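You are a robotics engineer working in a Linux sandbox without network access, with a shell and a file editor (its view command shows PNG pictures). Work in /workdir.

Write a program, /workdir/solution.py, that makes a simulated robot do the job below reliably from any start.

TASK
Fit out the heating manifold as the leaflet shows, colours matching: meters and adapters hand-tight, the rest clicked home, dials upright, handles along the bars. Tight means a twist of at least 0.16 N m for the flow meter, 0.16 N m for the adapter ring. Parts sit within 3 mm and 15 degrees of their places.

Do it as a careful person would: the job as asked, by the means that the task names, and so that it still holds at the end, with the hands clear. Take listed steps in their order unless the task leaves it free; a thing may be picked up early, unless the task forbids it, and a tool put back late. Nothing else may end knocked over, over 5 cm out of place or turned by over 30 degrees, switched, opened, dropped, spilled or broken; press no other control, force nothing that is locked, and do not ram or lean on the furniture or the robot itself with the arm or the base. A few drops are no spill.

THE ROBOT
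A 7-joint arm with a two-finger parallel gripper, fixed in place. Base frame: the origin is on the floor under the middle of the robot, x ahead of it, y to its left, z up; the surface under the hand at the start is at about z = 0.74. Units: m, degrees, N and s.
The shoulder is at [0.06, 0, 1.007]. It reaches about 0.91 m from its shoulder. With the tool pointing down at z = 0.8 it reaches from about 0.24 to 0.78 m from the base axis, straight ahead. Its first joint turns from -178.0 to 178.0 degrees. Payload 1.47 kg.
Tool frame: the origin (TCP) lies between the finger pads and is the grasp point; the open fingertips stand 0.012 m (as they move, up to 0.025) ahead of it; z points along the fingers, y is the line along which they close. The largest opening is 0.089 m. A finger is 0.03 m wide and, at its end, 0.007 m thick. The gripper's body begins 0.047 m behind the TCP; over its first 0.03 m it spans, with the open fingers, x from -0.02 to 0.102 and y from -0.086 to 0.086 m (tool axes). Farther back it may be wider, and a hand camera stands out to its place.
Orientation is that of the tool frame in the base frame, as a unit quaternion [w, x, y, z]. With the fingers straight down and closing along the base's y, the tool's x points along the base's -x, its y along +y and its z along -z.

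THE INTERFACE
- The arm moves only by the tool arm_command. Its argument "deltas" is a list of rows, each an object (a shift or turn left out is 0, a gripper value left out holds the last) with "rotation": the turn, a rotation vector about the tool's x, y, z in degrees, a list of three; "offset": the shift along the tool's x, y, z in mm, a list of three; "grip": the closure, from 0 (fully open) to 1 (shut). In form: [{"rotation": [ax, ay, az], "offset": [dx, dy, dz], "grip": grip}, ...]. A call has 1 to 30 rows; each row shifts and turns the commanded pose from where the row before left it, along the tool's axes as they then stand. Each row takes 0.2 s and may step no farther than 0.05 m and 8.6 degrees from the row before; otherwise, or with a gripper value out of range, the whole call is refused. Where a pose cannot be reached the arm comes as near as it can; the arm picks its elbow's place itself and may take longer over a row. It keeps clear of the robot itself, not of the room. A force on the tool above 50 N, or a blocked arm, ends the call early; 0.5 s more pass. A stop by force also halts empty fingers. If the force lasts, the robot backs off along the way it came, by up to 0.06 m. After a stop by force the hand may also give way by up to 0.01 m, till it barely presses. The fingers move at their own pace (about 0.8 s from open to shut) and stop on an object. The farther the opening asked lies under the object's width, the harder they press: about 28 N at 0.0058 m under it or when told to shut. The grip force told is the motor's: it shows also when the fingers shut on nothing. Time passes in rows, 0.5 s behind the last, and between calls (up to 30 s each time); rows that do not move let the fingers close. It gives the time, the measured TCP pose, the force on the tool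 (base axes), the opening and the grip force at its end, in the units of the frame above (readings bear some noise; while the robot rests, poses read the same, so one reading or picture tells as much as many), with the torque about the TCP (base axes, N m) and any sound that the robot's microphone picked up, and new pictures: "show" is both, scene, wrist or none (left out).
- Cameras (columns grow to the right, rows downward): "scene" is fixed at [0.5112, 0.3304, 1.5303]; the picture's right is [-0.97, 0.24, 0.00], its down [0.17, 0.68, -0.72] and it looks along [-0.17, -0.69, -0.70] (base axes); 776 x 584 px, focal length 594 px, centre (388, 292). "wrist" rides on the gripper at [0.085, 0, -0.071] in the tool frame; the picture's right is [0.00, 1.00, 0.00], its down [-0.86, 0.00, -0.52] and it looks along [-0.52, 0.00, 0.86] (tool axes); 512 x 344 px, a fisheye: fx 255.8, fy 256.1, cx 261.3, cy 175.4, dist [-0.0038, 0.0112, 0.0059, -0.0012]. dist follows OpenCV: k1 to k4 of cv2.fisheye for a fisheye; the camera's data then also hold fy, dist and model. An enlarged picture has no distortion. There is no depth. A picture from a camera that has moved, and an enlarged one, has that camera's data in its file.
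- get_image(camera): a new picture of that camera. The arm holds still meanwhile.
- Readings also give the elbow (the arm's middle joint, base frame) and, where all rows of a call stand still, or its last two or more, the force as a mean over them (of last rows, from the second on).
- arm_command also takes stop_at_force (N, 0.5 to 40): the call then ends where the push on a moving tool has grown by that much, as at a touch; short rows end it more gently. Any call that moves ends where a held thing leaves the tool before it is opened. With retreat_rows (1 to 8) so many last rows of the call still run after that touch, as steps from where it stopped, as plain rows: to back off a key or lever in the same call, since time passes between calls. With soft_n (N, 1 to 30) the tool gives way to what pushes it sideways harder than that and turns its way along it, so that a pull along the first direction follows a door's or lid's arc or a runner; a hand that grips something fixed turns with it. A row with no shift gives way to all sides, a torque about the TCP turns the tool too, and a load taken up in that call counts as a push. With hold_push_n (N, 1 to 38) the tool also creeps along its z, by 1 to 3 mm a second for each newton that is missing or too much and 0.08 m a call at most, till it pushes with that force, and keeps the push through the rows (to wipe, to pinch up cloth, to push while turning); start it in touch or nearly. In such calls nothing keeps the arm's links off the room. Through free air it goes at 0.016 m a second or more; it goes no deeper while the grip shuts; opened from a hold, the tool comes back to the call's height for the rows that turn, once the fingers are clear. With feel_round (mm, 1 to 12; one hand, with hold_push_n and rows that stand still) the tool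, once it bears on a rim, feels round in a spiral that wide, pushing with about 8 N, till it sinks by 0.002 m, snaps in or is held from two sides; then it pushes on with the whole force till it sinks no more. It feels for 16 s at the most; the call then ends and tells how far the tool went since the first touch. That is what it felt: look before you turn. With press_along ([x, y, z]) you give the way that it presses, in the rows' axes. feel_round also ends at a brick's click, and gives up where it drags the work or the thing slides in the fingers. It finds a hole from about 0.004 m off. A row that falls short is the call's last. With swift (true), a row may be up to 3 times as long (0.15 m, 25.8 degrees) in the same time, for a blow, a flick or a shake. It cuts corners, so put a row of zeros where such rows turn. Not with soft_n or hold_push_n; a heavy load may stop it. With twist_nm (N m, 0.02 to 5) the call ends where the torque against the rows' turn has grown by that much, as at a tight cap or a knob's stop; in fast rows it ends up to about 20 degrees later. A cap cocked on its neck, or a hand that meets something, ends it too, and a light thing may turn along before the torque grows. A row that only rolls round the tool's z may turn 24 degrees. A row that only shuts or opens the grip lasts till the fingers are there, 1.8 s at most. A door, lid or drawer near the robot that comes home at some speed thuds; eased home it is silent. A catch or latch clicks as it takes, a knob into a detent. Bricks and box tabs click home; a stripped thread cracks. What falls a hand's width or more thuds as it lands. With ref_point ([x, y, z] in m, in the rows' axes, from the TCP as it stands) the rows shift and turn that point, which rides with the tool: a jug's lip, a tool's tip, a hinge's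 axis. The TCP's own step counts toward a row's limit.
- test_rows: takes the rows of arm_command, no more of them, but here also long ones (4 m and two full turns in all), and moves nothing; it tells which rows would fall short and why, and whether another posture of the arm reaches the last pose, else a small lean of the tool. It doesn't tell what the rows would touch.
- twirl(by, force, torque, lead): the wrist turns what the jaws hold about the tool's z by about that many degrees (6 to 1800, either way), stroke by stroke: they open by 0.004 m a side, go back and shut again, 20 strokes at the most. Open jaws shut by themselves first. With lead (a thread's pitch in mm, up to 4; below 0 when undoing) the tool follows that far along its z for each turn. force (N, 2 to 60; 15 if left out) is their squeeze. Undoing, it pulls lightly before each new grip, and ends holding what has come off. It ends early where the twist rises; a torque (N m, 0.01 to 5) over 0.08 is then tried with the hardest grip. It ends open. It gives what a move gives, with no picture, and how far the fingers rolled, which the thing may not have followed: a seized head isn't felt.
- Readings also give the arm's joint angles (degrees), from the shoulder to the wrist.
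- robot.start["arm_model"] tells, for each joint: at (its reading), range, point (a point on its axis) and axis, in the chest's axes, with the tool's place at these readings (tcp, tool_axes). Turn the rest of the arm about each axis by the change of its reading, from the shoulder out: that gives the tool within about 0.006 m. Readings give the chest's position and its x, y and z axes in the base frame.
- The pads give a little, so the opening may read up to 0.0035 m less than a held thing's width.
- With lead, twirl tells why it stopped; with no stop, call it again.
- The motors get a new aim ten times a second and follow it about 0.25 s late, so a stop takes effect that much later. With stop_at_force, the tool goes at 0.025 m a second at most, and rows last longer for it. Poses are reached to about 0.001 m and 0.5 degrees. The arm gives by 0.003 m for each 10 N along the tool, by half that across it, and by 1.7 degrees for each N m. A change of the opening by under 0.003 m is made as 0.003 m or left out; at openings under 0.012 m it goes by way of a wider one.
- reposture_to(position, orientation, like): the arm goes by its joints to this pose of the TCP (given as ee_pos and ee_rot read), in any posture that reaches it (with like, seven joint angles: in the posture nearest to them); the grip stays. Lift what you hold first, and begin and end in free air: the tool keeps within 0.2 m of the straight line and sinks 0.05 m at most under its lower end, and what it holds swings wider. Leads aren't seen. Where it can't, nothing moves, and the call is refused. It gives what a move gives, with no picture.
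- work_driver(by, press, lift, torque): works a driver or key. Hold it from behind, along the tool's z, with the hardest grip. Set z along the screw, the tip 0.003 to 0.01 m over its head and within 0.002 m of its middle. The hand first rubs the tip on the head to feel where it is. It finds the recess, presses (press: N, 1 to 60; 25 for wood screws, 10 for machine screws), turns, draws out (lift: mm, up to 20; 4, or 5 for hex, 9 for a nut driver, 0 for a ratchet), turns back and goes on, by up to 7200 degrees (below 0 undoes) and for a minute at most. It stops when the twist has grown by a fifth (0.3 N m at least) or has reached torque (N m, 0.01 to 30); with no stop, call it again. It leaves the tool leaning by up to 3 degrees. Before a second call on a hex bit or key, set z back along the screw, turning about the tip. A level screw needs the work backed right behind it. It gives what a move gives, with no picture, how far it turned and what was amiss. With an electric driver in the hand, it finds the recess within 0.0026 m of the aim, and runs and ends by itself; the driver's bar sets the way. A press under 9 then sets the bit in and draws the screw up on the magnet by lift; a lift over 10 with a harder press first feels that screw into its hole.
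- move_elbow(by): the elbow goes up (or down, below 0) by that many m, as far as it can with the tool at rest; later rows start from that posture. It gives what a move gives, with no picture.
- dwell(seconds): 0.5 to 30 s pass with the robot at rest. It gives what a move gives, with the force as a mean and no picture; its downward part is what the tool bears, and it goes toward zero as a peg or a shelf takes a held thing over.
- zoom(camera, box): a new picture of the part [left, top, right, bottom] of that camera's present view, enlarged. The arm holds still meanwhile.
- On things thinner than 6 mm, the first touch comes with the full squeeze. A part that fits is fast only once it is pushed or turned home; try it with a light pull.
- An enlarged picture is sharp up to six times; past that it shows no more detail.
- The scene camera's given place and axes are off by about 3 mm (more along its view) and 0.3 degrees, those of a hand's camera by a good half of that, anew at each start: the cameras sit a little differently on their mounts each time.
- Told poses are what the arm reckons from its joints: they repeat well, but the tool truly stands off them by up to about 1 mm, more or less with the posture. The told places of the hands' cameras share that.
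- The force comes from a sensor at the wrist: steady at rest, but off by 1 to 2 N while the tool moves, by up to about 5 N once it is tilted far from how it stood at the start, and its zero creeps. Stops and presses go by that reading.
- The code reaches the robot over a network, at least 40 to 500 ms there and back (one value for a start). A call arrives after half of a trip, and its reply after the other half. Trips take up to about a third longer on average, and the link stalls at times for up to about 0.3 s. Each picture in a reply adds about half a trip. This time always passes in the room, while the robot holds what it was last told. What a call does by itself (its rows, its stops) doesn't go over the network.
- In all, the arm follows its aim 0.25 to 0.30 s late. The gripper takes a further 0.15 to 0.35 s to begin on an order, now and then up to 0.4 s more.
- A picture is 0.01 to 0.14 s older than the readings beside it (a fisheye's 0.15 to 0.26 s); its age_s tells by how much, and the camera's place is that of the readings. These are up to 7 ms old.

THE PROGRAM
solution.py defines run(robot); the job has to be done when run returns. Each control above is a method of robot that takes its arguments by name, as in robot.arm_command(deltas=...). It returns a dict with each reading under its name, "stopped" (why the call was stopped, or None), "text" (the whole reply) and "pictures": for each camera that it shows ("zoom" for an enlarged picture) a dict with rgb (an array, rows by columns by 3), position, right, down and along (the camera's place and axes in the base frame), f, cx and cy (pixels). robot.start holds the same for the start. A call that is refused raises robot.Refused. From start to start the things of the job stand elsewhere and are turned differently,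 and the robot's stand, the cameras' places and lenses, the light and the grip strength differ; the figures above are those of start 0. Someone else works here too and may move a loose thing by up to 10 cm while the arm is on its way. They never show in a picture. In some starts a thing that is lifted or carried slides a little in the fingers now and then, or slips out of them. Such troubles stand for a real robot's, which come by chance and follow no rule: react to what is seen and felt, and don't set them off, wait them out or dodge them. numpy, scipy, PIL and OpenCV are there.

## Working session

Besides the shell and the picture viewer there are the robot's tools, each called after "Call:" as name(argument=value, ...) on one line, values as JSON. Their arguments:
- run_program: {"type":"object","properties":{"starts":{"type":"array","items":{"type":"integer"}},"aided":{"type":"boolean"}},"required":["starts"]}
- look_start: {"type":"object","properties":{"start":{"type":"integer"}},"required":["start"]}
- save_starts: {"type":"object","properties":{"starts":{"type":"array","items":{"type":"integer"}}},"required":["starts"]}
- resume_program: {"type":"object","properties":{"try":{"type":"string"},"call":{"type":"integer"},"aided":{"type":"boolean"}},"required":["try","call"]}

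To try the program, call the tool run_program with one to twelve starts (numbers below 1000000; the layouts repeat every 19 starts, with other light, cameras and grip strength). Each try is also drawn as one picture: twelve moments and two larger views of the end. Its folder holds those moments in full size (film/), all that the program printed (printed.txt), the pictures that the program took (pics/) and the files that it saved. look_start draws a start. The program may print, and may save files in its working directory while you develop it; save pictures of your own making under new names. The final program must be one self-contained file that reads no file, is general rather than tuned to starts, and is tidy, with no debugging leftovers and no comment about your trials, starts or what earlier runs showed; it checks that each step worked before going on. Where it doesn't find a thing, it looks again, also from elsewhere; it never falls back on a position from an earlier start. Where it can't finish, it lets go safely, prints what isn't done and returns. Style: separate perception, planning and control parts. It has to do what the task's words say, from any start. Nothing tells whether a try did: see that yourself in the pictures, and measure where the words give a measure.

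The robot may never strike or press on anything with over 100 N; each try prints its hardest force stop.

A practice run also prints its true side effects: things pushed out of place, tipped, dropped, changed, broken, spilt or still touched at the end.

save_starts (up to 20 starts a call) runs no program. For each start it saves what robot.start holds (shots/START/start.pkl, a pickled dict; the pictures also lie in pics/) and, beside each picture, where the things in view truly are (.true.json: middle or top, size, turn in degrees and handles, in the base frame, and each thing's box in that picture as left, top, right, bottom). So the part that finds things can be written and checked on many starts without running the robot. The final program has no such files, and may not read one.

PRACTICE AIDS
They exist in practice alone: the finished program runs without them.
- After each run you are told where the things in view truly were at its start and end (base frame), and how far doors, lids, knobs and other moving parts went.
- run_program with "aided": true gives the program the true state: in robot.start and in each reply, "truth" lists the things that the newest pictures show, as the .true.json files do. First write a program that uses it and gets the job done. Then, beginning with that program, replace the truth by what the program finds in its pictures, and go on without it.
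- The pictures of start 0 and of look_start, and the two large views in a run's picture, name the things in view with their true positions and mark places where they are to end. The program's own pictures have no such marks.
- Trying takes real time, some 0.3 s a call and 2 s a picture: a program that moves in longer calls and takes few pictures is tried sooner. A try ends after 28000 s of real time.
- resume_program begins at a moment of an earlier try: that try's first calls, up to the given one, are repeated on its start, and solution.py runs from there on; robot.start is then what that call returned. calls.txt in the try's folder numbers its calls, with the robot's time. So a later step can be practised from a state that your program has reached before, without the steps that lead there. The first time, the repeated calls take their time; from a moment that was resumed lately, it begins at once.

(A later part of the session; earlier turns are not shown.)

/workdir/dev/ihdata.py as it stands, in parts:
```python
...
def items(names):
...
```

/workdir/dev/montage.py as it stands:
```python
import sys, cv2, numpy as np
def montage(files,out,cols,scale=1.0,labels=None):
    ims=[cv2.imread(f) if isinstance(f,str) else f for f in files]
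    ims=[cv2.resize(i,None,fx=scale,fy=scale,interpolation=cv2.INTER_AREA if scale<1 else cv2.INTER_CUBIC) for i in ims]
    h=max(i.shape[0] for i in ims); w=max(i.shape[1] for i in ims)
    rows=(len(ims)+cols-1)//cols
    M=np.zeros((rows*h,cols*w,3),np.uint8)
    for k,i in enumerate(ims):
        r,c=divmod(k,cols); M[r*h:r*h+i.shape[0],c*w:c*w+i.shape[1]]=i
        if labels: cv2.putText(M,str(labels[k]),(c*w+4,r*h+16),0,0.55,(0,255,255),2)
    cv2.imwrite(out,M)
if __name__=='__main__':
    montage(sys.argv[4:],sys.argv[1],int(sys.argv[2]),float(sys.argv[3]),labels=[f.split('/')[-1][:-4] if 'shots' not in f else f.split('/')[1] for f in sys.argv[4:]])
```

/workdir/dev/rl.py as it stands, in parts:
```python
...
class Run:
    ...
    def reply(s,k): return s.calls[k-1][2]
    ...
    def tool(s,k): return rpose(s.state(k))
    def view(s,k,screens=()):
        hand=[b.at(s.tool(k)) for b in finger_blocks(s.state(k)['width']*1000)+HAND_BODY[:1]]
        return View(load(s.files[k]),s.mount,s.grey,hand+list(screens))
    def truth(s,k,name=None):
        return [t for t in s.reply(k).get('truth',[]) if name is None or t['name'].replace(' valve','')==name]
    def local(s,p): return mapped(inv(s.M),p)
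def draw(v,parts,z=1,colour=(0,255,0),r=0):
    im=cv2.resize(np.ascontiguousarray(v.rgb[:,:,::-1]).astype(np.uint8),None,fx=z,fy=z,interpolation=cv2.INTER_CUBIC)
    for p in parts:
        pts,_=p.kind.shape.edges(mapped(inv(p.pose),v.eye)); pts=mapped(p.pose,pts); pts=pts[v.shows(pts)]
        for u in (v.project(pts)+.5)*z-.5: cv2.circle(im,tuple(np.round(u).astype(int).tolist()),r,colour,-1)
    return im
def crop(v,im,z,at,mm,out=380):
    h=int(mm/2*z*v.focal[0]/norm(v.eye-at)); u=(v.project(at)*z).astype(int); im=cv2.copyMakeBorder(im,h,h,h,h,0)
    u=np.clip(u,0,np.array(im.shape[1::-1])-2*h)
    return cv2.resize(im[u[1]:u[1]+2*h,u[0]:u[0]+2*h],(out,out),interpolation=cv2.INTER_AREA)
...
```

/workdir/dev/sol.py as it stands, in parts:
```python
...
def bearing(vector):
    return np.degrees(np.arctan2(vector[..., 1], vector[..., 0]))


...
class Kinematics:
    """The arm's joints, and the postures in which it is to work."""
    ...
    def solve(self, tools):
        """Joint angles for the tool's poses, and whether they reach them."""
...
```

```bash
cd /workdir; cat src/e_control.py src/f_job.py
```

```text
# =============================================================================
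# Control
# =============================================================================

class Arm:
    """The arm and the gripper, commanded by poses."""
    STRIDE, SWING, ROLL = 40.0, 8.0, 22.0
    PAUSE = [np.zeros(6)]

    def __init__(self, robot):
        self.robot = robot
        self.clicks, self.zero = 0, 0.0
        self.note(robot.start)

    def note(self, reply):
        self.pose = shift(*1000 * np.array(reply["ee_pos"]))
        self.pose[:3, :3] = Rotation.from_quat(np.roll(reply["ee_rot"], -1)).as_matrix()
        self.joints = np.array(reply["joint angles"])
        self.opening = 1000 * reply["width"]
        self.twist = reply["moment"][2] - self.zero
        self.clicks += any(sound in str(reply.get("heard")) for sound in ("snap", "click"))

    def tare(self):
        """Takes the present twist for none."""
        self.zero += self.twist

    def command(self, steps, opening=None, **options):
        """Runs steps given in the tool's frame, and returns whether anything stopped them."""
        for first in range(0, len(steps), 30):
            rows = [{"offset": step[:3], "rotation": step[3:]} for step in np.array(steps[first:first + 30], float).tolist()]
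            if opening is not None:
                rows[0]["grip"] = float(np.clip(1 - opening / WIDEST, 0, 1))
            try:
                reply = self.robot.arm_command(deltas=rows, **options)
            except self.robot.Refused as refusal:
                raise Setback(f"a move was refused ({refusal})") from refusal
            self.note(reply)
            if reply["stopped"]:
                return True
        return False

    def steps_between(self, start, goal, stride=STRIDE):
        """Equal steps along the straight way between two poses."""
        way = steps_of(inv(start) @ goal)
        count = int(np.ceil(max(norm(way[:3]) / stride, norm(way[3:]) / self.SWING, 1e-6)))
        poses = start @ motion(np.linspace(0, 1, count + 1)[:, None] * way)
        return list(steps_of(inv(poses[:-1]) @ poses[1:]))

    def move(self, steps, opening=None):
        """Runs steps through free air and lets the arm come to rest."""
        if self.command(steps + self.PAUSE, opening):
            raise Setback("the arm was stopped on its way")

    def slide(self, goal, stride=25.0):
        self.move(self.steps_between(self.pose, goal, stride))

    def follow(self, route, opening=None):
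        """Goes along closely spaced poses in as few steps as keep to them."""
        steps, last = [], self.pose
        for pose, following in zip(route, route[1:]):
            way = steps_of(inv(last) @ following)
            if norm(way[:3]) > self.STRIDE or norm(way[3:]) > self.SWING:
                steps, last = steps + self.steps_between(last, pose), pose
        self.move(steps + self.steps_between(last, route[-1]), opening)

    def touch(self, goal, stride, force):
        """Moves toward the goal till the tool meets something, and returns whether it did."""
        return self.command(self.steps_between(self.pose, goal, stride), stop_at_force=force)

    def grip(self, opening):
        self.command(self.PAUSE, opening)

    def press(self, force):
        """Pushes along the tool for a second and gives way to the sides."""
        self.command(self.PAUSE * 5, hold_push_n=force, soft_n=3)

    def feel_round(self):
        """Bears on a rim and searches round it for the hole."""
        self.command(self.PAUSE * 5, hold_push_n=8, feel_round=3)
        self.press(1)

    def roll(self, angle, lead=0.0, swing=ROLL, **options):
        """Turns about the tool's axis, clockwise from above, and returns whether that was stopped."""
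        count = int(np.ceil(abs(angle) / swing))
        return self.command([np.array([0, 0, lead / 360, 0, 0, 1]) * angle / count] * count + self.PAUSE, **options)

    def reposture(self, pose, joints):
        """Goes to a pose by the joints, if the robot sees a way."""
        quaternion = np.roll(Rotation.from_matrix(pose[:3, :3]).as_quat(), 1)
        with contextlib.suppress(self.robot.Refused):
            self.note(self.robot.reposture_to(position=(pose[:3, 3] / 1000).tolist(), orientation=quaternion.tolist(), like=joints.tolist()))


class Cameras:
    """Takes pictures with the fixed camera and with the one on the gripper."""

    def __init__(self, robot, arm):
        self.robot, self.arm = robot, arm
        self.fisheye = View(robot.start["pictures"]["wrist"])
        self.mount, self.grey = np.eye(4), None

    def scene(self):
        return View(self.robot.get_image(camera="scene")["pictures"]["scene"])

    def from_hand(self, picture, screens):
        hand = [block.at(self.arm.pose) for block in finger_blocks(self.arm.opening) + HAND_BODY[:1]]
        return View(picture, self.mount, self.grey, hand + list(screens))

    def whole(self):
        return self.from_hand(self.robot.get_image(camera="wrist")["pictures"]["wrist"], ())

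    def zoom(self, target, size, screens=()):
        """An enlarged picture of a square, of that many of the hand camera's pixels, round a point."""
        middle = self.fisheye.pixels(mapped(inv(self.arm.pose @ LENS @ self.mount), target))
        middle = np.clip(middle, size / 2, np.array(self.fisheye.rgb.shape[1::-1]) - size / 2)
        box = np.concatenate([middle - size / 2, middle + size / 2]).astype(int).tolist()
        return self.from_hand(self.robot.zoom(camera="wrist", box=box)["pictures"]["zoom"], screens)


# =============================================================================
# The job
# =============================================================================

class Scout:
    """Gets about over the bench and looks at it."""
    # Places on the manifold to look down on, and from how high: the whole bench, then its nooks.
    OVERVIEW = [(0, 100, 420), (-340, 90, 420), (-340, -120, 420), (0, -130, 420), (340, -120, 420), (340, 90, 420)]
    NOOKS = [(-110, 0, 330), (60, 0, 330), (170, 160, 350), (-170, 160, 350), (-480, 170, 350), (-500, -150, 350),
             (-170, -210, 350), (170, -210, 350), (460, -190, 350), (460, 170, 350)]

    def __init__(self, robot):
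        self.arm = Arm(robot)
        self.cameras = Cameras(robot, self.arm)
        self.bench = Bench()
        self.planner = Planner(Kinematics(robot.start), self.bench)
        self.held = None

    def rise(self, height):
        self.arm.slide(shift(z=height) @ self.arm.pose)

    def go(self, goal, opening=None):
        """Moves over all things to a pose in free air."""
        self.planner.joints = self.arm.joints
        openings = {round(self.arm.opening), round(opening or self.arm.opening)}
        route = self.planner.route(self.arm.pose, goal, openings, self.held and self.held.carried)
        if not alike(route[0], self.arm.pose, 2):
            self.arm.slide(route[0])
        self.arm.follow(route, opening)
        if not alike(route[-1], self.arm.pose, 8):
            self.arm.slide(shift(z=80) @ self.arm.pose)
            raise Setback("the arm does not get there")
        self.arm.slide(goal)
        self.planner.joints = self.arm.joints
        self.check_grip()

    def check_grip(self):
        if self.held and self.arm.opening < self.held.hold.width - 5:
            raise Setback(f"the {self.held.carried.kind.name} slipped out of the fingers")

    def screens(self):
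        """What hides the bench from the hand camera, loose parts and the hand aside."""
        held = self.held.carried.kind.hull if self.held else []
        return self.bench.screens() + [block.at(self.arm.pose @ self.held.carried.pose) for block in held]

    def look_down(self, place, height):
        """A view from that high over a place on the table."""
        place = np.append(place[:2], TABLE)
        self.go(self.planner.viewpoint(place, height), None if self.held else WIDEST)
        return self.cameras.zoom(place, 256, self.screens())

    def find_manifold(self):
        """Finds it with the fixed camera, and measures it and the hand camera's mount from close by."""
        for side in (40, -40, 80, -80):
            rough, fit = spot_manifold(self.cameras.scene())
            if fit > 0.4:
                self.bench.place_manifold(rough)
                views = []
                for x, y, heading in ((-20, 0, 180), (-90, 0, 180), (0, -10, 90), (70, 0, 0), (-10, 10, -45)):
                    self.go(rough @ shift(x, y, 195) @ hand_pose(heading, 0), WIDEST)
                    views.append(self.cameras.zoom(mapped(rough, [x - 20 * np.cos(np.radians(heading)), 0, 80]), 256))
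                manifold, mount, found = calibrate(views, rough)
                if found > 0.6:
                    self.bench.place_manifold(manifold)
                    self.cameras.mount = mount
                    return
            self.rise(TABLE + 380 - self.arm.pose[2, 3])
            self.arm.follow(turn(z=np.linspace(0, side, 60)) @ self.arm.pose)
        raise Setback("the manifold is not to be seen")

    def read_leaflet(self):
        """The actuators' colours from the valve end on."""
        for height, offset in ((310, 180), (360, 140), (270, 220), (400, 220)):
            plan = mapped(self.bench.leaflet, PLAN_PANEL.pose[:3, 3])
            self.go(self.planner.viewpoint(plan, height, (35, 50, 65), [offset]), WIDEST)
            leaflet = find_leaflet(self.cameras.whole(), self.bench.manifold)
            if leaflet is not None:
                self.bench.leaflet = leaflet
                order = read_actuator_order(self.cameras.zoom(mapped(leaflet, PLAN_PANEL.pose[:3, 3]), 200), leaflet)
                if order:
                    return order
        raise Setback("the leaflet cannot be read")

    def survey(self):
        """Finds the loose parts."""
        views = [self.look_down(mapped(self.bench.manifold, [x, y, 0]), height) for x, y, height in self.OVERVIEW]
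        self.cameras.grey = np.median([view.grey for view in views], 0)
        for view in views:
            view.grey = self.cameras.grey
            self.bench.take_in(view)
        self.search(KINDS, [(mapped(self.bench.manifold, [x, y, 0]), height) for x, y, height in self.NOOKS])

    def search(self, kinds, places):
        """Looks down on one place after the other till no part of these kinds is missing."""
        for place, height in places:
            if not any(self.bench.missing(kind) > (self.held is not None and self.held.carried.kind is kind) for kind in kinds):
                return
            with contextlib.suppress(Setback):
                self.bench.take_in(self.look_down(place, height))

    def search_round(self, place, kind):
        """Looks at a place, and then farther and farther from it as long as such a part is missing."""
        with contextlib.suppress(Setback):
            self.bench.take_in(self.look_down(place, 330))
        places = [(mapped(self.bench.manifold, [x, y, 0]), height) for x, y, height in self.OVERVIEW + self.NOOKS]
        self.search([kind], sorted(places, key=lambda entry: norm((entry[0] - place)[:2]) - entry[1]))

    def sight(self, part):
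        """The part as it shows now, from here or else from higher up."""
        for look in (lambda: self.cameras.zoom(part.middle, 280, self.screens()), lambda: self.look_down(part.middle, 330)):
            seen = [other for other in self.bench.take_in(look()) if other.kind is part.kind]
            seen = min(seen, key=lambda other: norm(other.middle - part.middle), default=None)
            if seen and norm(seen.middle - part.middle) < 25:
                return seen
        self.bench.forget(part)
        raise Setback(f"the {part.kind.name} is not where it was")

    def look_at_held(self, locate=as_slid):
        """Measures how the part lies between the fingers, and returns whether that is news."""
        tool, carried = self.arm.pose, self.held.carried
        part = Part(carried.kind, tool @ carried.pose)
        view = self.cameras.zoom(part.middle, 190)
        seen = locate(view, part, moved_to(tool, mapped(part.pose, self.held.hold.point)))
        self.held.carried = Part(carried.kind, inv(tool) @ with_dial_read(view, seen or part).pose)
        return seen is not None


class Handler(Scout):
    """Picks loose parts up, sets them down and stands them up."""

    def take(self, part, seat):
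        """Picks a part up for its next move toward the seat."""
        for looks in range(6):
            grasp = self.planner.move_for(part, seat)
            if grasp is None:
                self.planner.shunned.append(part.pose)
                raise Setback(f"there is no way to grasp the {part.kind.name}")
            if looks == 5 or looks and alike(self.planner.favoured, grasp.tool, 15):
                break
            with self.planner.trying(grasp.tool):
                self.go(self.planner.hover(grasp.tool, WIDEST), WIDEST)
            self.planner.favoured = grasp.tool
            part = self.sight(part)
        self.planner.favoured = None
        with self.planner.trying(grasp.tool):
            self.go(self.planner.hover(grasp.tool, grasp.opening), grasp.opening)
            if self.arm.touch(grasp.tool, 4, 5) and not alike(grasp.tool, self.arm.pose, 2):
                raise Setback(f"the hand met something on its way down to the {part.kind.name}")
            self.arm.grip(0)
            self.bench.forget(part)
            if abs(self.arm.opening - grasp.hold.width + 1) > 4:
                self.arm.grip(grasp.opening)
                raise Setback(f"the fingers did not close on the {part.kind.name}")
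        grasp.carried = Part(part.kind, inv(self.arm.pose) @ part.pose)
        grasp.carried.pose[1, 3] -= mapped(grasp.carried.pose, grasp.hold.point)[1]
        self.held = grasp
        self.look_at_held(as_pinched)

    def release(self, gap):
        self.arm.grip(min(self.held.hold.width + 2 * gap, WIDEST))
        self.held = None

    def set_down(self, seat, near=None):
        """Puts the held part on the table, upright if it can, and returns it."""
        held, width = self.held, self.held.hold.width
        for _ in range(3):
            lean = self.planner.attainable(held.carried, width, held.lean or 0)
            tool = self.planner.placing(held.carried, width, lean, seat, self.arm.pose[:3, 3] if near is None else near)
            spot = mapped(tool, held.carried.middle)
            with self.planner.trying(tool):
                self.go(shift(z=Planner.HOVER) @ tool)
            if not self.look_at_held():
                break
        tool = self.planner.lowered(held.carried, width, lean, heading_of(tool), spot)
        self.arm.slide(shift(z=Planner.HOVER - 5) @ tool)
        if self.arm.touch(shift(z=4) @ tool, 4, 5) and not alike(tool, self.arm.pose, 9):
            self.planner.shunned.append(tool)
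            raise Setback("something is in the way on the table")
        self.arm.touch(shift(z=-6) @ tool, 0.8, 2.5)
        self.check_grip()
        part = Part(held.carried.kind, came_to_rest(Part(held.carried.kind, self.arm.pose @ held.carried.pose), lean), 0.6)
        self.release(8)
        self.bench.loose.append(part)
        self.rise(30)
        return part

    def make_room(self, part):
        """Moves loose parts aside that hinder grasping this one."""
        for _ in range(3):
            other = self.planner.hindrance(part)
            if other is None:
                return
            self.take(other, self.bench.seat_for(other.kind))
            self.set_down(self.bench.seat_for(other.kind), part.middle + 300 * unit(other.middle - part.middle))
            part = min(self.bench.of_kind(part.kind) or [part], key=lambda known: norm(known.middle - part.middle))

    def fetch(self, seat):
        """Gets a part for the seat into the hand, upright and held from above."""
        if not self.bench.of_kind(seat.kind):
            self.search_round(seat.pose(self.bench.manifold)[:3, 3], seat.kind)
        if not self.bench.of_kind(seat.kind):
            raise Setback(f"no {seat.kind.name} is to be seen")
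        self.make_room(self.planner.next_part(seat))
        part = self.planner.next_part(seat)
        for _ in range(6):
            self.take(part, seat)
            if self.held.lean is None:
                return
            part = self.set_down(seat)
        raise Setback(f"the {seat.kind.name} does not come to stand")


class Fitter(Handler):
    """Fits the parts one by one."""
    TIGHT = 0.24
    ATTEMPTS = 8

    def tool_at(self, seat, heading, height):
        """The tool's pose at which the held part stands upright on the seat's axis at that height."""
        carried = self.held.carried.pose
        return seat.pose(self.bench.manifold, height) @ turn(z=heading + bearing((hand_pose(0, 0) @ carried)[:3, 0])) @ inv(carried)

    def held_height(self):
        return (inv(self.bench.manifold) @ self.arm.pose @ self.held.carried.pose)[2, 3]

    def insert(self, seat):
        """Brings the held part onto its seat."""
        self.go(self.tool_at(seat, self.planner.fitting_heading(seat, self.held.carried), seat.mouth + 36))
        self.look_at_held()
        if not self.held.square:
            raise Setback(f"the {seat.kind.name} has slid in the fingers")
        mouth = seat.pose(self.bench.manifold, BAR_TOP[seat.y] + 10)[:3, 3]
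        self.bench.manifold = refit_manifold(self.cameras.zoom(mouth, 200, self.screens()[len(PIPEWORK):]), self.bench.measured)
        heading = self.planner.fitting_heading(seat, self.held.carried)
        self.arm.slide(self.tool_at(seat, heading, seat.mouth + 30))
        if self.arm.touch(self.tool_at(seat, heading, seat.mouth + 4), 4, 5):
            raise Setback("something is in the way over the seat")
        self.arm.touch(self.tool_at(seat, heading, seat.rest - 3), 1.5 if seat.mouth < seat.rest + 20 else 2.5, 3)
        if self.held_height() > seat.rest + 2:
            self.arm.feel_round()
        self.check_grip()
        if self.held_height() > seat.rest + 2.5:
            raise Setback(f"the {seat.kind.name} does not go onto its seat")

    def regrip(self, seat, heading, height):
        """Shuts the open fingers on the part that stands on the seat at that height."""
        hold = seat.kind.holds[0]
        tool = seat.pose(self.bench.manifold, height + hold.tcp_height) @ hand_pose(heading, 0)
        self.arm.slide(tool, 10)
        self.arm.tare()
        self.arm.grip(0)
        self.held = Grasp(tool, Part(seat.kind, inv(self.arm.pose) @ seat.pose(self.bench.manifold, height)), hold, hold.width + 7, 0)
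        self.check_grip()

    def heading(self):
        return heading_of(inv(self.bench.manifold) @ self.arm.pose)

    def comes_off(self):
        """Tries the held part with a light pull."""
        return not self.arm.touch(shift(z=6) @ self.arm.pose, 0.4, 3)

    def push(self, seat, forces, clicks, sinking):
        """Pushes ever harder till the part clicks or the tool has sunk by that much."""
        floor = self.arm.pose[2, 3] - sinking - seat.rest + seat.home
        for force in forces:
            if self.arm.clicks == clicks and self.arm.pose[2, 3] > floor:
                self.arm.press(force)

    def click(self, seat, clicks):
        """Presses the part home: in the fingers, and if that is not enough with the fingertips on its top."""
        self.push(seat, (10, 16, 22, 27, 32), clicks, 4)
        self.arm.press(1)
        self.release(4)
        if self.arm.clicks > clicks:
            return
        heading, kind = self.heading(), seat.kind
        top = seat.pose(self.bench.manifold, seat.rest + kind.shoulder + finger_reach(kind.straddle)) @ hand_pose(heading, 0)
        self.rise(top[2, 3] + 12 - self.arm.pose[2, 3])
        self.arm.grip(kind.straddle)
        self.arm.slide(shift(z=9) @ top)
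        self.arm.touch(shift(z=-12) @ top, 1, 4)
        self.push(seat, (20, 30, 38, 38), clicks, 6)
        if self.arm.clicks == clicks:
            self.arm.touch(shift(z=-5) @ self.arm.pose, 0.4, 8)
        self.arm.press(1)
        self.rise(15)
        if self.arm.clicks == clicks:
            self.arm.grip(kind.holds[0].width + 8)
            self.regrip(seat, heading, seat.rest)
            if self.comes_off():
                raise Setback(f"the {kind.name} does not click")
            self.release(4)

    def wind_back(self, seat, start, end, turned):
        """Lets go of the part, turns the hand from the `start` heading's side to `end`, and takes hold again."""
        self.release(3.5)
        self.arm.roll((self.heading() - start + 180) % 360 - 180 + start - end)
        self.regrip(seat, end, max(seat.rest - turned * THREAD_LEAD / 360, seat.home))

    def tighten(self):
        """Turns on in small steps as long as the twist rises, and returns whether the part got tight."""
        twists = []
        while len(twists) < 14 and (len(twists) < 4 or twists[-1] > 0.1):
            self.arm.roll(3)
            twists.append(self.arm.twist)
            if twists[-1] > self.TIGHT:
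                return True
        return np.mean(twists[-4:]) > 0.85 * self.TIGHT

    def screw(self, seat):
        """Starts the thread under a light push, and turns the part in stroke by stroke."""
        first, last = self.planner.sweep(seat)
        middle, turned, tight = (first + last) / 2, 0.0, False

        def left():
            return wrap(self.heading() - middle) + middle - last

        before = left()
        poses = nudged(self.arm.pose, np.outer(np.linspace(0, -before, int(before / 8) + 2), np.eye(6)[5]), seat.pose(self.bench.manifold))
        stopped = self.arm.command(steps_of(inv(poses[:-1]) @ poses[1:]), hold_push_n=4, twist_nm=0.14)
        self.arm.press(1)
        while not tight and turned < 1.5 * THREAD_TURN:
            turned += before - left()
            self.wind_back(seat, middle, first, turned)
            before = left()
            tight = stopped and self.tighten()
            if not tight:
                swing = Arm.ROLL if turned + before < 0.9 * THREAD_TURN else 10
                stopped = self.arm.roll(left(), THREAD_LEAD, swing, twist_nm=0.14)
        if tight and turned > 0.8 * THREAD_TURN:
            self.release(3.5)
            return
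        for turned in np.arange(min(turned, THREAD_TURN), -120, last - first):
            self.wind_back(seat, middle, last, turned)
            self.arm.roll(last - first, THREAD_LEAD)
        if not self.comes_off():
            self.release(3.5)
        raise Setback(f"the {seat.kind.name} {'is cocked on its thread' if tight else 'does not get tight'}")

    def fit(self, seat):
        self.fetch(seat)
        clicks = self.arm.clicks
        self.insert(seat)
        if seat.screwed:
            self.screw(seat)
        else:
            self.click(seat, clicks)
        seat.done = True
        self.rise(50)

    def recover(self, seat):
        """Gets the hand clear and empty, and looks at what has become of things."""
        self.planner.favoured = None
        place = self.arm.pose[:3, 3]
        for _ in range(4):
            try:
                if self.held and self.arm.opening < self.held.hold.width - 5:
                    self.held = None
                if self.arm.touch(shift(z=40) @ self.arm.pose, 4, 12) and self.held:
                    self.release(4)
                if self.held:
                    self.set_down(self.bench.seat_for(self.held.carried.kind))
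                self.search_round(place, seat.kind)
                return
            except Setback as setback:
                print(f"{setback}; trying again")

    def attempt(self, step, seat, done):
        for _ in range(self.ATTEMPTS):
            try:
                if not done():
                    step()
                return
            except Setback as setback:
                print(f"{seat}: {setback}; trying again")
                self.recover(seat)

    def bring_out(self, seat):
        """Moves the parts for this seat into the open that the ones fitted before would shut in."""
        for _ in range(seat.kind.count):
            part = self.planner.to_be_shut_in(seat)
            if part is None:
                return
            self.make_room(part)
            self.take(min(self.bench.of_kind(part.kind) or [part], key=lambda known: norm(known.middle - part.middle)), seat)
            self.set_down(seat)

    def work(self):
        self.find_manifold()
        self.bench.seats = seats_in_order(self.read_leaflet())
        self.survey()
        for seat in {seat.kind: seat for seat in self.bench.seats}.values():
            self.attempt(lambda: self.bring_out(seat), seat, lambda: False)
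        for seat in self.bench.seats:
            if seat.on is None or seat.on.done:
                self.attempt(lambda: self.fit(seat), seat, lambda: seat.done)
        self.rise(80)


def run(robot):
    fitter = Fitter(robot)
    try:
        fitter.work()
    except Setback as setback:
        print(f"Stopped: {setback}")
    for seat in fitter.bench.seats:
        if not seat.done:
            print(f"Not done: {seat}")
```

```bash
cd /workdir; sed -n 286,300p src/c_perception.py; cat dev/trace.py dev/lg.sh dev/rl.py dev/build.py
```

```text
def edge_match(view, shape, poses):
    """For poses near the first, how well the shape's edges fall on edges of the same direction."""
    points, directions = shape.edges(mapped(inv(poses[0]), view.eye))
    shown = np.flatnonzero(view.shows(mapped(poses[0], points)))
    shown = shown[::len(shown) // 150 + 1]
    if len(shown) < 10:
        return np.zeros(len(poses))
    points, directions = points[shown], directions[shown]
    x, y = unit(view.project(mapped(poses[0], points + 0.05 * directions)) - view.project(mapped(poses[0], points))).T
    scale = view.focal[0] / norm(poses[0, :3, 3] - view.eye)
    xx, xy, yy = np.moveaxis(view.sample(view.slopes(scale), view.project(mapped(poses, points))), -1, 0)
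    strength = np.sqrt(np.maximum((xx - yy) * (y * y - x * x) - 4 * xy * x * y, 0))
    return (strength / (strength + 0.15)).mean(1)

# ---- development only: logs every call and step to log.txt / log.pkl
import pickle, time, traceback
np.set_printoptions(precision=1, suppress=True, linewidth=220)
class Tap:
    def __init__(s, robot):
        s.r=robot; s.start=robot.start; s.Refused=robot.Refused; s.calls=[]; s.f=open('log.txt','w'); s.truth=[]; s.fit=None; s.t=0; s.events=[]; s.now=[]; s.turned=0; s._print=print
    def say(s,*a): print(*a,file=s.f,flush=True)
    def local(s,p):
        b=s.fit and s.fit.bench
        return mapped(inv(b.measured),np.array(p)*1000) if b and b.measured is not None else np.array(p)*1000
    def __getattr__(s,name):
        def call(**kw):
            try: r=getattr(s.r,name)(**kw)
            except s.Refused as e:
                s.calls.append((name,kw,str(e))); s.say('   REFUSED',name,e); raise
            s.calls.append((name,kw,{k:({c:{a:b for a,b in p.items() if a!='rgb'} for c,p in v.items()} if k=='pictures' else v) for k,v in r.items() if k!='text'}))
            s.t=r.get('time',s.t)
            s.now=r.get('truth') or []
            if r.get('pictures'): s.truth=r.get('truth') or []
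            o={k:v for k,v in kw.items() if k not in('deltas','like','position','orientation','camera')}
            if 'deltas' in kw:
                o['n']=len(kw['deltas'])
                if 'grip' in kw['deltas'][0]: o['g']=round(89*(1-kw['deltas'][0]['grip']))
            if name in('zoom','get_image'): s.say('   #%d'%len(s.calls),name)
            else: s.say('   #%d t%.0f'%(len(s.calls),s.t),name[:7] if name!='arm_command' else '',' '.join('%s=%s'%(k[:5],v) for k,v in o.items()),s.local(r['ee_pos']),'F',np.array(r.get('mean force') or r['wrist_force']),'Mz',r['moment'][2],'w%.1f'%(r['width']*1000),'j7 %.0f'%r['joint angles'][6],r.get('heard') or '',(r['stopped'] or '')[:110])
            return r
        return call
    def true(s,part,truth=None):
        c=[t for t in truth or s.truth if t['name'].replace(' valve','')==part.kind.name]
        if not c: return ''
        t=min(c,key=lambda t:norm(np.array(t['centre'])*1000-part.middle))
        return 'TRUE-est %s tilt %s yaw %s(est %.0f)'%((np.array(t['centre'])*1000-part.middle)@s.fit.bench.manifold[:3,:3],t['tilt'],t['yaw'],bearing(part.pose[:3,0]))
def _hook(owner,name,after,before=None):
    get=(lambda: owner[name]) if isinstance(owner,dict) else (lambda: getattr(owner,name)); f=get()
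    def g(*a,**k):
        if before: before(*a,**k)
        r=f(*a,**k)
        if after: after(r,*a,**k)
        return r
    owner.__setitem__(name,g) if isinstance(owner,dict) else setattr(owner,name,g)
def _install(T):
    G=globals(); P=lambda p:'%s %s lean %.0f m%.2f'%(p.kind.name,T.local(p.middle/1000),lean_of(p.pose),p.match)
    _hook(Scout,'__init__',lambda r,s,*a:setattr(T,'fit',s))
    _hook(Fitter,'fit',None,lambda s,seat:T.say('SEAT',seat,'call',len(T.calls),'t',T.t))
    _hook(G,'spot_manifold',lambda r,*a:T.say('SPOT %.2f'%r[1]))
    _hook(G,'calibrate',lambda r,*a:T.say('CAL',np.round(steps_of(r[0]),2).tolist(),np.round(steps_of(r[1]),2).tolist(),'%.2f'%r[2]))
    _hook(Scout,'read_leaflet',lambda r,s:T.say('ORDER',r))
    _hook(Scout,'survey',lambda r,s,*a,**k:T.say('SURVEY',len(s.bench.loose),'call',len(T.calls),'\n      '+'\n      '.join(P(p) for p in s.bench.loose)))
    _hook(Scout,'sight',lambda r,s,p:T.say('  sight',P(r),'moved %.1f'%norm(r.middle-p.middle),T.true(r)))
    _hook(Bench,'take_in',lambda r,s,v:T.events.append(('view',len(T.calls),[(p.kind.name,p.pose,p.match) for p in r],[(p.kind.name,p.pose,p.match) for p in s.loose],[q.done for q in s.seats],s.leaflet,T.fit.held and (T.fit.held.carried.kind.name,T.fit.held.carried.pose))))
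    _hook(Handler,'take',lambda r,s,*a:T.say('  took',s.held.hold,'tilt %.0f'%np.degrees(np.arcsin(s.held.tool[2,0])),'lean',s.held.lean,'cost %.1f'%s.held.cost,'open',s.held.opening,'call',len(T.calls)))
    _hook(Planner,'hindrance',lambda r,s,p:r and T.say('  HINDRANCE',P(r),'for',P(p)))
    _hook(Planner,'to_be_shut_in',lambda r,s,p:r and T.say('  SHUT IN',P(r)))
    def ih(r,v,p,pinch,tag):
        q=r or p
        T.say('  inhand',tag if r else '',steps_of(inv(pinch)@q.pose@inv(p.pose)@pinch) if r else '','m%.2f'%q.match,'lean %.0f'%lean_of(q.pose),T.true(q),'call',len(T.calls))
        T.events.append(('inhand',len(T.calls),p.kind.name,p.pose,q.pose,pinch,T.fit.arm.opening,tag))
    _hook(G,'as_pinched',lambda r,*a:ih(r,*a,'first'))
    _hook(G,'as_slid',lambda r,*a:ih(r,*a,'SLID'))
    Scout.look_at_held.__defaults__=(G['as_slid'],)
    _hook(G,'refit_manifold',lambda r,v,m,*a:T.say('   refit',steps_of(inv(m)@r)[:3]))
    _hook(Fitter,'insert',lambda r,s,seat:T.say('  inserted %.1f over rest'%(s.held_height()-seat.rest),T.true(Part(seat.kind,s.arm.pose@s.held.carried.pose),T.now)))
    _hook(Arm,'feel_round',None,lambda s:T.say('  FEEL at %.1f'%T.fit.held_height()))
    _hook(Fitter,'wind_back',lambda r,s,seat,a,b,t:setattr(T,'turned',t))
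    _hook(Fitter,'tighten',lambda r,s:T.say('  tighten',r,'turned %.0f'%T.turned,'Mz',s.arm.twist))
    _hook(Fitter,'push',lambda r,s,seat,f,c,k:T.say('  push',f[0],'clicked' if s.arm.clicks>c else 'NO CLICK','%.0f N'%T.calls[-1][2].get('mean force',[0,0,0])[2]))
    _hook(Setback,'__init__',lambda r,s,*a:T.say('SETBACK',*a,'call',len(T.calls)))
_run=run
def run(robot):
    T=Tap(robot); _install(T); t0=time.time(); G=globals(); said=[]
    G['print']=lambda *a,**k:(T._print(*a,**k) if k else said.append(' '.join(map(str,a))))
    try: _run(T)
    except Exception: traceback.print_exc(limit=-3); T.say(traceback.format_exc())
    finally:
        F=T.fit; G['print']=T._print
        pickle.dump(dict(calls=T.calls,events=T.events,start={k:v for k,v in T.start.items()},manifold=F.bench.measured,mount=F.cameras.mount,grey=F.cameras.grey),open('log.pkl','wb'))
        print('done %d/%d, setbacks %d, cpu %.0f s'%(sum(s.done for s in F.bench.seats),len(F.bench.seats),sum('again' in s for s in said),time.process_time()))
#!/bin/bash
# lg.sh run [from to] : events only, or all lines between two call numbers
f=$(ls -d /workdir/runs/$1*| head -1)/log.txt
if [ -z "$2" ]; then grep -v '^   #' $f | grep -v '^      ' | sed -e 's/Hold(height=//; s/closing=//; s/, cost=[0-9.]*, side=[-0-9.]*)//; s/width=//; s/  */ /g' | cut -c1-150
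else awk -v a=$2 -v b=$3 '/^   #/{n=substr($1,2)+0} n>=a&&n<=b' $f | sed -e 's/stopped in row/ROW/; s/the force on the tool changed.*/force/; s/; the commanded.*//; s/  */ /g' | cut -c1-170; fi
"""run loader"""
import sys,pickle,glob,json,os; sys.path.insert(0,'/workdir/dev')
from sol import *
from montage import montage
np.set_printoptions(precision=1,suppress=True,linewidth=200)
def load(f):
    p=json.load(open(f[:-4]+'.json')); p['rgb']=cv2.imread(f)[:,:,::-1]; return p
def rpose(r):
    p=shift(*1000*np.array(r['ee_pos'])); p[:3,:3]=Rotation.from_quat(np.roll(r['ee_rot'],-1)).as_matrix(); return p
class Run:
    def __init__(s,name):
        s.dir=sorted(glob.glob('/workdir/runs/'+name+'*'))[0]; s.L=pickle.load(open(s.dir+'/log.pkl','rb')); s.calls=s.L['calls']
        s.M,s.mount,s.grey=s.L['manifold'],s.L['mount'],s.L['grey']
        files=[f for f in sorted(glob.glob(s.dir+'/pics/*.png'),key=lambda f:int(os.path.basename(f).split('_')[0])) if not os.path.basename(f).startswith('000')]
        nums=[i for i,(n,kw,r) in enumerate(s.calls,1) if isinstance(r,dict) and r.get('pictures')]
        s.files=dict(zip(nums,files))
    def reply(s,k): return s.calls[k-1][2]
    def state(s,k):
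        while not(isinstance(s.reply(k),dict) and 'width' in s.reply(k)): k-=1
        return s.reply(k)
    def tool(s,k): return rpose(s.state(k))
    def view(s,k,screens=()):
        hand=[b.at(s.tool(k)) for b in finger_blocks(s.state(k)['width']*1000)+HAND_BODY[:1]]
        return View(load(s.files[k]),s.mount,s.grey,hand+list(screens))
    def truth(s,k,name=None):
        return [t for t in s.reply(k).get('truth',[]) if name is None or t['name'].replace(' valve','')==name]
    def local(s,p): return mapped(inv(s.M),p)
def draw(v,parts,z=1,colour=(0,255,0),r=0):
    im=cv2.resize(np.ascontiguousarray(v.rgb[:,:,::-1]).astype(np.uint8),None,fx=z,fy=z,interpolation=cv2.INTER_CUBIC)
    for p in parts:
        pts,_=p.kind.shape.edges(mapped(inv(p.pose),v.eye)); pts=mapped(p.pose,pts); pts=pts[v.shows(pts)]
        for u in (v.project(pts)+.5)*z-.5: cv2.circle(im,tuple(np.round(u).astype(int).tolist()),r,colour,-1)
    return im
def crop(v,im,z,at,mm,out=380):
    h=int(mm/2*z*v.focal[0]/norm(v.eye-at)); u=(v.project(at)*z).astype(int); im=cv2.copyMakeBorder(im,h,h,h,h,0)
    u=np.clip(u,0,np.array(im.shape[1::-1])-2*h)
    return cv2.resize(im[u[1]:u[1]+2*h,u[0]:u[0]+2*h],(out,out),interpolation=cv2.INTER_AREA)
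KIND={k.name:k for k in KINDS}
def bench_at(R,k,order=('green','orange','purple')):
    """Bench and planner as they were at the last view before call k"""
    e=[e for e in R.L['events'] if e[0]=='view' and e[1]<=k][-1]
    b=Bench(); b.place_manifold(R.M); b.leaflet=e[5]; b.seats=seats_in_order(order)
    for s,d in zip(b.seats,e[4]): s.done=d
    b.loose=[Part(KIND[n],p,m) for n,p,m in e[3]]
    P=Planner(Kinematics(R.L['start']),b); P.joints=np.array(R.state(k)['joint angles'])
    return b,P
import glob,sys
def source(): return ''.join(open(f).read() for f in sorted(glob.glob('/workdir/src/*.py'))).rstrip()+'\n'
open('/workdir/dev/sol.py','w').write(source())
if __name__=='__main__':
    open('/workdir/solution.py','w').write(source()+''.join('\n\n'+open(f).read() for f in sys.argv[1:]))
```

```bash
cd /workdir/dev; cat > t_post.py <<'E'
from rl import *
import matplotlib
E
python3 -c "import matplotlib" 2>&1; cat > t_post.py <<'E'
from rl import *
R=Run(sys.argv[1]); a,b=int(sys.argv[2]),int(sys.argv[3]); st=int(sys.argv[4]) if len(sys.argv)>4 else 1
K=Kinematics(R.L['start'])
for k in range(a,b,st):
    r=R.reply(k)
    if isinstance(r,dict) and 'joint angles' in r and R.calls[k-1][0]=='arm_command':
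        j,ok=K.solve(R.tool(k)[None])
        print(k,len(R.calls[k-1][1]['deltas']),np.round(r['joint angles']).astype(int),'own',np.round(j[0]).astype(int),'elb',np.round(np.array(r['elbow'])*1000).astype(int),R.local(R.tool(k)[:3,3]).round(),'OUT' if r.get('out of reach, approached as far as the arm can') else '')
E
python3 t_post.py 018_start16 1 80 2; echo; python3 t_post.py 018_start17 14 45
```

```text
Traceback (most recent call last):
  File "<string>", line 1, in <module>
    import matplotlib
ModuleNotFoundError: No module named 'matplotlib'
3 2 [  57   25  -66  107   25   65 -109] own [ -1  12   0 108   0  60 -91] elb [ 179   93 1264] [-22.  -9. 196.] 
5 3 [  63   26  -66  105   26   66 -102] own [  7  13   0 106   0  61 -83] elb [ 170  112 1260] [-92.  -9. 195.] 
9 2 [ 64  39 -83 107  41  72 -31] own [ -3  10   0 110   0  60  -3] elb [ 189  147 1232] [ -3. -19. 195.] 
11 14 [ 54  55 -90 101  56  84  44] own [-11  13   0 106   0  61  79] elb [ 245  162 1174] [ 68.  -9. 195.] 
15 2 [ 61  64 -96 100  63  91  95] own [ -2  14   0 105   0  62 133] elb [ 233  201 1141] [-12.   1. 195.] 
17 22 [ 75  40 -89 126 102  28 -72] own [-11   4   1 137  -4 -11   3] elb [ 159  169 1231] [ 70.  44. 238.] 
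21 9 [ 70  40 -96 100  50  68 -31] own [ -3   4   0 104   0  52   0] elb [ 171  155 1235] [ -3.  46. 324.] 
25 2 [ 82  42 -82  84  51  70 -27] own [26 16  0 88  0 55  0] elb [ 141  191 1220] [-315.   41.  324.] 
27 9 [ 77 -24 -34 127 -19  53  14] own [ 37 -19   0 128   0  50   0] elb [  71  -83 1293] [-308. -162.  324.] 
31 2 [ 44 -26 -23 126 -32  79  94] own [ 14 -24   1 127 -21  74  85] elb [  12  -74 1291] [ -48. -153.  324.] 
33 11 [ 39 -36 -64 118 -43  63  30] own [-42 -12   0 121   0  50   0] elb [ -30 -135 1257] [ 304. -159.  323.] 
37 2 [ 105  -39 -112   76  -44   68   22] own [-31  23   0  79   0  58   0] elb [ 160 -180 1222] [313.  44. 324.] 
39 16 [ 136  -62 -116   72  -55   77   24] own [-8 43  0 75  0 62 -1] elb [ 286 -156 1122] [ 65. 113. 103.] 
43 2 [ 135  -64 -114   71  -57   79   24] own [-8 44  0 74  0 62 -1] elb [ 288 -157 1116] [ 67. 114. 103.] 
45 1 [ 135  -70 -117   73  -62   72   26] own [-9 50  0 77  0 53 -1] elb [ 295 -166 1083] [ 67. 114.  23.] 
47 5 [ 134  -64 -113   72  -58   78   25] own [-9 44  0 75  0 61 -2] elb [ 286 -161 1115] [ 67. 113.  99.] 
49 2 [ 151  -54 -102  108  -58   73   -6] own [ 32  20   0 112  -3  50 -41] elb [ 297  -75 1171] [-303.  -89.  103.] 
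51 2 [ 151  -54 -103  108  -58   73   -6] own [ 32  21   0 112  -3  49 -41] elb [ 299  -75 1168] [-303.  -88.   97.] 
53 14 [ 154  -60 -111  109  -65   66   -4] own [ 32  29   0 114  -3  39 -41] elb [ 318  -69 1138] [-303.  -88.   23.] 
55 3 [ 153  -57 -107  109  -62   69   -4] own [ 32  25   0 114  -3  43 -40] elb [ 310  -72 1152] [-303.  -88.   53.] 
57 17 [ 157  -39 -106  135 -110   77  133] own [ 44  14   0 134 -95  45 139] elb [ 260  -31 1226] [-296.  -88.  108.] 
61 2 [ 154  -47 -102  135 -113   85  131] own [ 44  14   1 133 -94  46 140] elb [ 282  -49 1199] [-292.  -89.  107.] 
63 1 [ 164  -55 -115  133 -123   88  138] own [  45   27    0  130 -102   48  152] elb [ 316  -25 1157] [-292.  -90.   28.] 
65 5 [ 155  -48 -102  136 -114   86  131] own [ 44  14   1 134 -94  46 140] elb [ 284  -49 1196] [-292.  -89.  103.] 
67 5 [175 -78 -88  76 -86 133  73] own [ 38  39   0  81 -25  91  48] elb [ 350   28 1068] [-258.  -64.  131.] OUT
69 22 [175 -72 -91 106 -93 122  45] own [ 54  24   0 110 -43  70  28] elb [ 342   29 1098] [-334. -137.  120.] OUT
71 10 [175 -59 -86  98 -83 126  37] own [ 55  15   0 103 -40  82  18] elb [ 311   32 1163] [-335. -135.  239.] 
73 5 [ 174  -66  -83  111 -102  127   -5] own [ 58  13   0 113 -56  73 -14] elb [ 328   26 1133] [-352. -126.  222.] 
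75 12 [ 175  -58  -89  129 -102  119    4] own [ 66   9   2 129 -70  68   1] elb [ 313   32 1161] [-367. -194.  173.] OUT
77 11 [170 -52 -74 123 -96 123  -8] own [ 67  -3   2 124 -64  75 -15] elb [ 289   11 1197] [-367. -194.  293.] 
79 2 [ 84  49 -36  78  -4  85 -52] own [ 60  43   0  77 -27  90 -38] elb [ 118  243 1169] [-431. -169.  111.] 

14 9 [ 74  61 -89  90  61  90 120] own [ 19  21   0  95   0  64 154] elb [ 180  234 1147] [-17.   8. 194.] 
15 2 [ 74  61 -89  90  61  90 120] own [ 19  21   0  94   0  64 154] elb [ 182  232 1148] [-17.  10. 195.] 
17 24 [ 91  25 -83 127  98  13 -77] own [  7   2   0 139   6 -12  -5] elb [ 110  130 1270] [116.  42. 240.] 
18 2 [ 90  25 -83 127  97  13 -76] own [  8   2  -1 139   8 -11  -7] elb [ 111  130 1270] [118.  43. 238.] 
21 8 [ 82  34 -87  96  45  64 -27] own [15  7  0 99  0 52 -1] elb [ 134  159 1247] [ 14.  48. 325.] 
22 2 [ 82  35 -87  96  44  65 -27] own [15  8  0 99  0 52  0] elb [ 135  160 1246] [ 14.  47. 324.] 
24 10 [ 49  60 -58  21  46  94 -11] own [39 51  0 30 -7 87 -2] elb [ 269  172 1131] [-259.   39.  322.] OUT
25 5 [ 48  59 -57  20  45  94 -11] own [39 51  0 29 -7 87 -2] elb [ 270  170 1131] [-257.   39.  325.] OUTTraceback (most recent call last):
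  File "/workdir/dev/t_post.py", line 5, in <module>
    r=R.reply(k)
  File "/workdir/dev/rl.py", line 17, in reply
    def reply(s,k): return s.calls[k-1][2]
                           ~~~~~~~^^^^^
IndexError: list index out of range
```

```bash
cd /workdir/dev; cat t_drop.py | head -40; python3 t_drop.py 018
```

```text
# where dropped parts ended up
from ihdata import *
for name in runs(*sys.argv[1:]):
    R=Run(name); ih=[e for e in R.L['events'] if e[0]=='inhand']
    for i,(n,kw,r) in enumerate(R.calls,1):
        if isinstance(r,dict) and 'held thing left' in (r.get('stopped') or '') and 'hold_push_n' not in kw:
            e=[e for e in ih if e[1]<i][-1]; kind=e[2]; at=rpose(r)[:3,3]
            before=[np.array(t['centre'])*1000 for k in range(1,i) if isinstance(R.reply(k),dict) for t in R.truth(k,kind)]
            found=None
            for k in range(i+1,min(i+120,len(R.calls))):
                if not isinstance(R.reply(k),dict): continue
                new=[t for t in R.truth(k,kind) if min(norm(np.array(t['centre'])*1000-b) for b in before)>2.5]
                if new: found=(k,new[0]); break
            print(name[4:],i,kind,'from',R.local(rpose(R.state(i-1))[:3,3]).round(0),'lost by',R.local(at).round(0),'->',found and (found[0],R.local(np.array(found[1]['centre'])*1000).round(0),'tilt',found[1]['tilt']))
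start1 403 locking collar from [ 330. -236.  103.] lost by [206. -29. 172.] -> (404, array([278., 333.,  17.]), 'tilt', 90)
start1 1546 air vent from [ 309. -128.  107.] lost by [ 335. -185.  118.] -> (1547, array([ 242., -176.,   16.]), 'tilt', 90)
start1 1750 blue handle from [-341. -105.  117.] lost by [-211.  -51.  139.] -> None
start10 682 green actuator from [-120. -141.  115.] lost by [-260. -151.  118.] -> (683, array([-169., -106.,   25.]), 'tilt', 180)
start11 305 locking collar from [175. 171. 104.] lost by [ 249. -172.  109.] -> (306, array([ 240., -125.,   17.]), 'tilt', 90)
start11 727 air vent from [ 369. -191.   32.] lost by [ 369. -191.  107.] -> (740, array([ 363., -198.,   92.]), 'tilt', 90)
start11 741 air vent from [ 369. -190.  107.] lost by [ 387. -203.  114.] -> (742, array([ 541., -169.,   16.]), 'tilt', 90)
start11 885 red handle from [-335.   15.  100.] lost by [-352. -130.  103.] -> (886, array([-320.,  -21.,    9.]), 'tilt', 108)
start11 1004 blue handle from [-342. -105.  116.] lost by [-203.  -49.  140.] -> None
start14 176 flow meter from [ 360. -227.  103.] lost by [ 355. -215.  111.] -> (177, array([ 414., -295.,   12.]), 'tilt', 96)
start14 948 red handle from [-366. -243.  101.] lost by [-273. -274.  116.] -> (949, array([ 333.,  119., -731.]), 'tilt', 108)
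start5 439 adapter ring from [293.  99.  26.] lost by [293.  99. 102.] -> (449, array([338.,  57.,   9.]), 'tilt', 0)
start7 612 green actuator from [-400.  -75.  115.] lost by [-228.  -31.  130.] -> (613, array([-311.,    0.,   25.]), 'tilt', 180)
start7 747 air vent from [ 188. -185.   76.] lost by [ 184. -185.   86.] -> (760, array([ 168., -179.,  104.]), 'tilt', 0)
```

```bash
cd /workdir/dev; python3 t_post.py 018_start1_ 495 512 2>/dev/null || python3 t_post.py 018_start1 495 512; python3 - <<'E'
from rl import *
R=Run('018_start1'); print(R.dir)
for k in (503,504,505,506):
    r=R.reply(k); print(k,len(R.calls[k-1][1].get('deltas',[])),{a:b for a,b in r.items() if a in('stopped','time') or 'reach' in a})
for n in ('018_start0','018_start1','018_start5','018_start14','018_start17'):
    R=Run(n); print(n,R.local(np.zeros(3)).round(),bearing(R.M[:3,0]).round())
E
```

```text
495 27 [-28  58 -18  43  19  46  -6] own [-35  57   0  43   0  45   0] elb [ 296 -141 1120] [443. 147. 239.] 
496 2 [-28  57 -18  44  19  46  -7] own [-35  56   0  45   0  44   0] elb [ 295 -141 1124] [444. 146. 244.] 
498 12 [-20  -1 -35 121  -1  39   1] own [-55  -1   0 121   0  39   0] elb [  85  -41 1301] [ 416. -221.  255.] 
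499 2 [-20  -1 -35 121  -1  39   1] own [-55  -1   0 121   0  39   0] elb [  86  -42 1301] [ 416. -221.  254.] 
501 30 [32 64  3 21 -3 74  1] own [32 63  0 23  0 73  0] elb [ 301  153 1090] [-448.  126.  256.] 
502 1 [32 64  3 21 -3 74  1] own [32 63  0 23  0 73  0] elb [ 302  153 1089] [-448.  126.  255.] 
503 2 [32 64  3 22 -3 74  0] own [33 61  0 26  0 71  0] elb [ 301  154 1090] [-451.  124.  254.] 
505 10 [38 76 -1 -4  1 86 -1] own [38 48  0 50 -1 62  0] elb [ 294  183 1024] [-498.   65.  255.] OUT
506 5 [38 59 -1 20  1 80 -1] own [38 55  0 29 -1 76  0] elb [ 279  172 1111] [-498.   65.  307.] OUT
507 11 [38 58 -1 21  1 80 -1] own [38 55  0 27 -1 77 -1] elb [ 277  171 1117] [-496.   63.  313.] OUT
508 4 [38 32  0 79  0 48  0] own [38 32  0 79  0 48  0] elb [ 216  123 1228] [-465.   22.  234.] 
509 2 [38 31  0 80  0 47  0] own [38 31  0 80  0 47  0] elb [ 215  122 1230] [-464.   22.  234.] 
511 6 [30 16 -4 87  2 56 -1] own [26 16  0 87  0 56  0] elb [ 177   63 1273] [-316.   42.  324.] 
/workdir/runs/018_start1
503 2 {'stopped': None, 'time': 1105.2}
504 0 {'stopped': None}
505 10 {'stopped': None, 'time': 1109.2, 'out of reach, approached as far as the arm can': 'row 3 (row 3: joint 4 at its end (1 is at the shoulder); short by 0.038 m and 2.0 degrees)'}
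506 5 {'stopped': None, 'time': 1110.6, 'out of reach, approached as far as the arm can': 'row 3 (row 3: the arm is stretched; short by 0.008 m and 0.0 degrees)'}
018_start0 [ -30. -593. -740.] -135.0
018_start1 [ -29. -593. -740.] -90.0
018_start5 [  71. -592. -740.] -90.0
018_start14 [ -29. -593. -740.] -90.0
018_start17 [ 170. -593. -740.] -90.0
```

```bash
cd /workdir/dev; ./lg.sh 018_start10 | awk '/green actuator on/{c++} c>=1' | head -24; python3 - <<'E'
from rl import *
R=Run('018_start10')
ks=[k for k in R.files if 683<k<760]; print(ks)
ims=[]
for k in ks[:8]:
    v=R.view(k); t=R.truth(k,'green actuator')
    if not t: continue
    at=np.array(t[0]['centre'])*1000
    ims.append(crop(v,draw(v,[],2),2,at,150))
cv2.imwrite('/workdir/view/m.png',np.vstack([np.hstack(ims[:3]),np.hstack((ims[3:]+ims)[:3])]))
E
```

```text
SEAT green actuator on the return bar at -62 mm call 672 t 1309.8
 sight green actuator [-116.1 -143.7 25.2] lean 0 m0.73 moved 0.2 TRUE-est [0.1 0.4 0. ] tilt 0 yaw 142.0(est 90)
 inhand first [-0.1 0. 0.2 0. -0. -0.1] m0.92 lean 0 TRUE-est [-0. 0.4 0.2] tilt 0 yaw 143.0(est 90) call 680
 took 30, 42, 'across', dip=14 tilt -20 lean 0 cost 3.0 open 58 call 680
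SETBACK the arm was stopped on its way call 682
SEAT green actuator on the return bar at -62 mm call 734 t 1450.9
SETBACK the green actuator is not where it was call 792
SEAT green actuator on the return bar at -62 mm call 799 t 1626.6
SETBACK the green actuator is not where it was call 805
SEAT green actuator on the return bar at -62 mm call 857 t 1771.8
SETBACK no green actuator is to be seen call 909
SEAT green actuator on the return bar at -62 mm call 961 t 2000.9
SETBACK the green actuator is not where it was call 967
SEAT green actuator on the return bar at -62 mm call 1019 t 2143.3
SETBACK the green actuator is not where it was call 1046
SEAT green actuator on the return bar at -62 mm call 1053 t 2247.3
SETBACK the green actuator is not where it was call 1059
SEAT green actuator on the return bar at -62 mm call 1111 t 2387.5
SETBACK the green actuator is not where it was call 1138
SEAT orange actuator on the return bar at 0 mm call 1145 t 2492.7
 sight orange actuator [-351.7 191.7 25.2] lean 0 m0.68 moved 0.8 TRUE-est [0.2 0.3 0. ] tilt 0 yaw -61.0(est 90)
 inhand first [-0.2 0.3 0.3 0.1 -0. 0.1] m0.84 lean 0 TRUE-est [0.2 0.5 0.3] tilt 0 yaw -61.0(est 90) call 1153
 took 30, 42, 'across', dip=14 tilt 12 lean 0 cost 2.6 open 58 call 1153
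 inhand m1.00 lean 0 TRUE-est [ 0.5 -0. -0.1] tilt 0 yaw 54.0(est -156) call 1157
[686, 689, 692, 695, 698, 701, 704, 707, 710, 713, 716, 719, 722, 725, 728, 731, 734, 737, 740, 743, 746, 749, 752, 755, 758]
```

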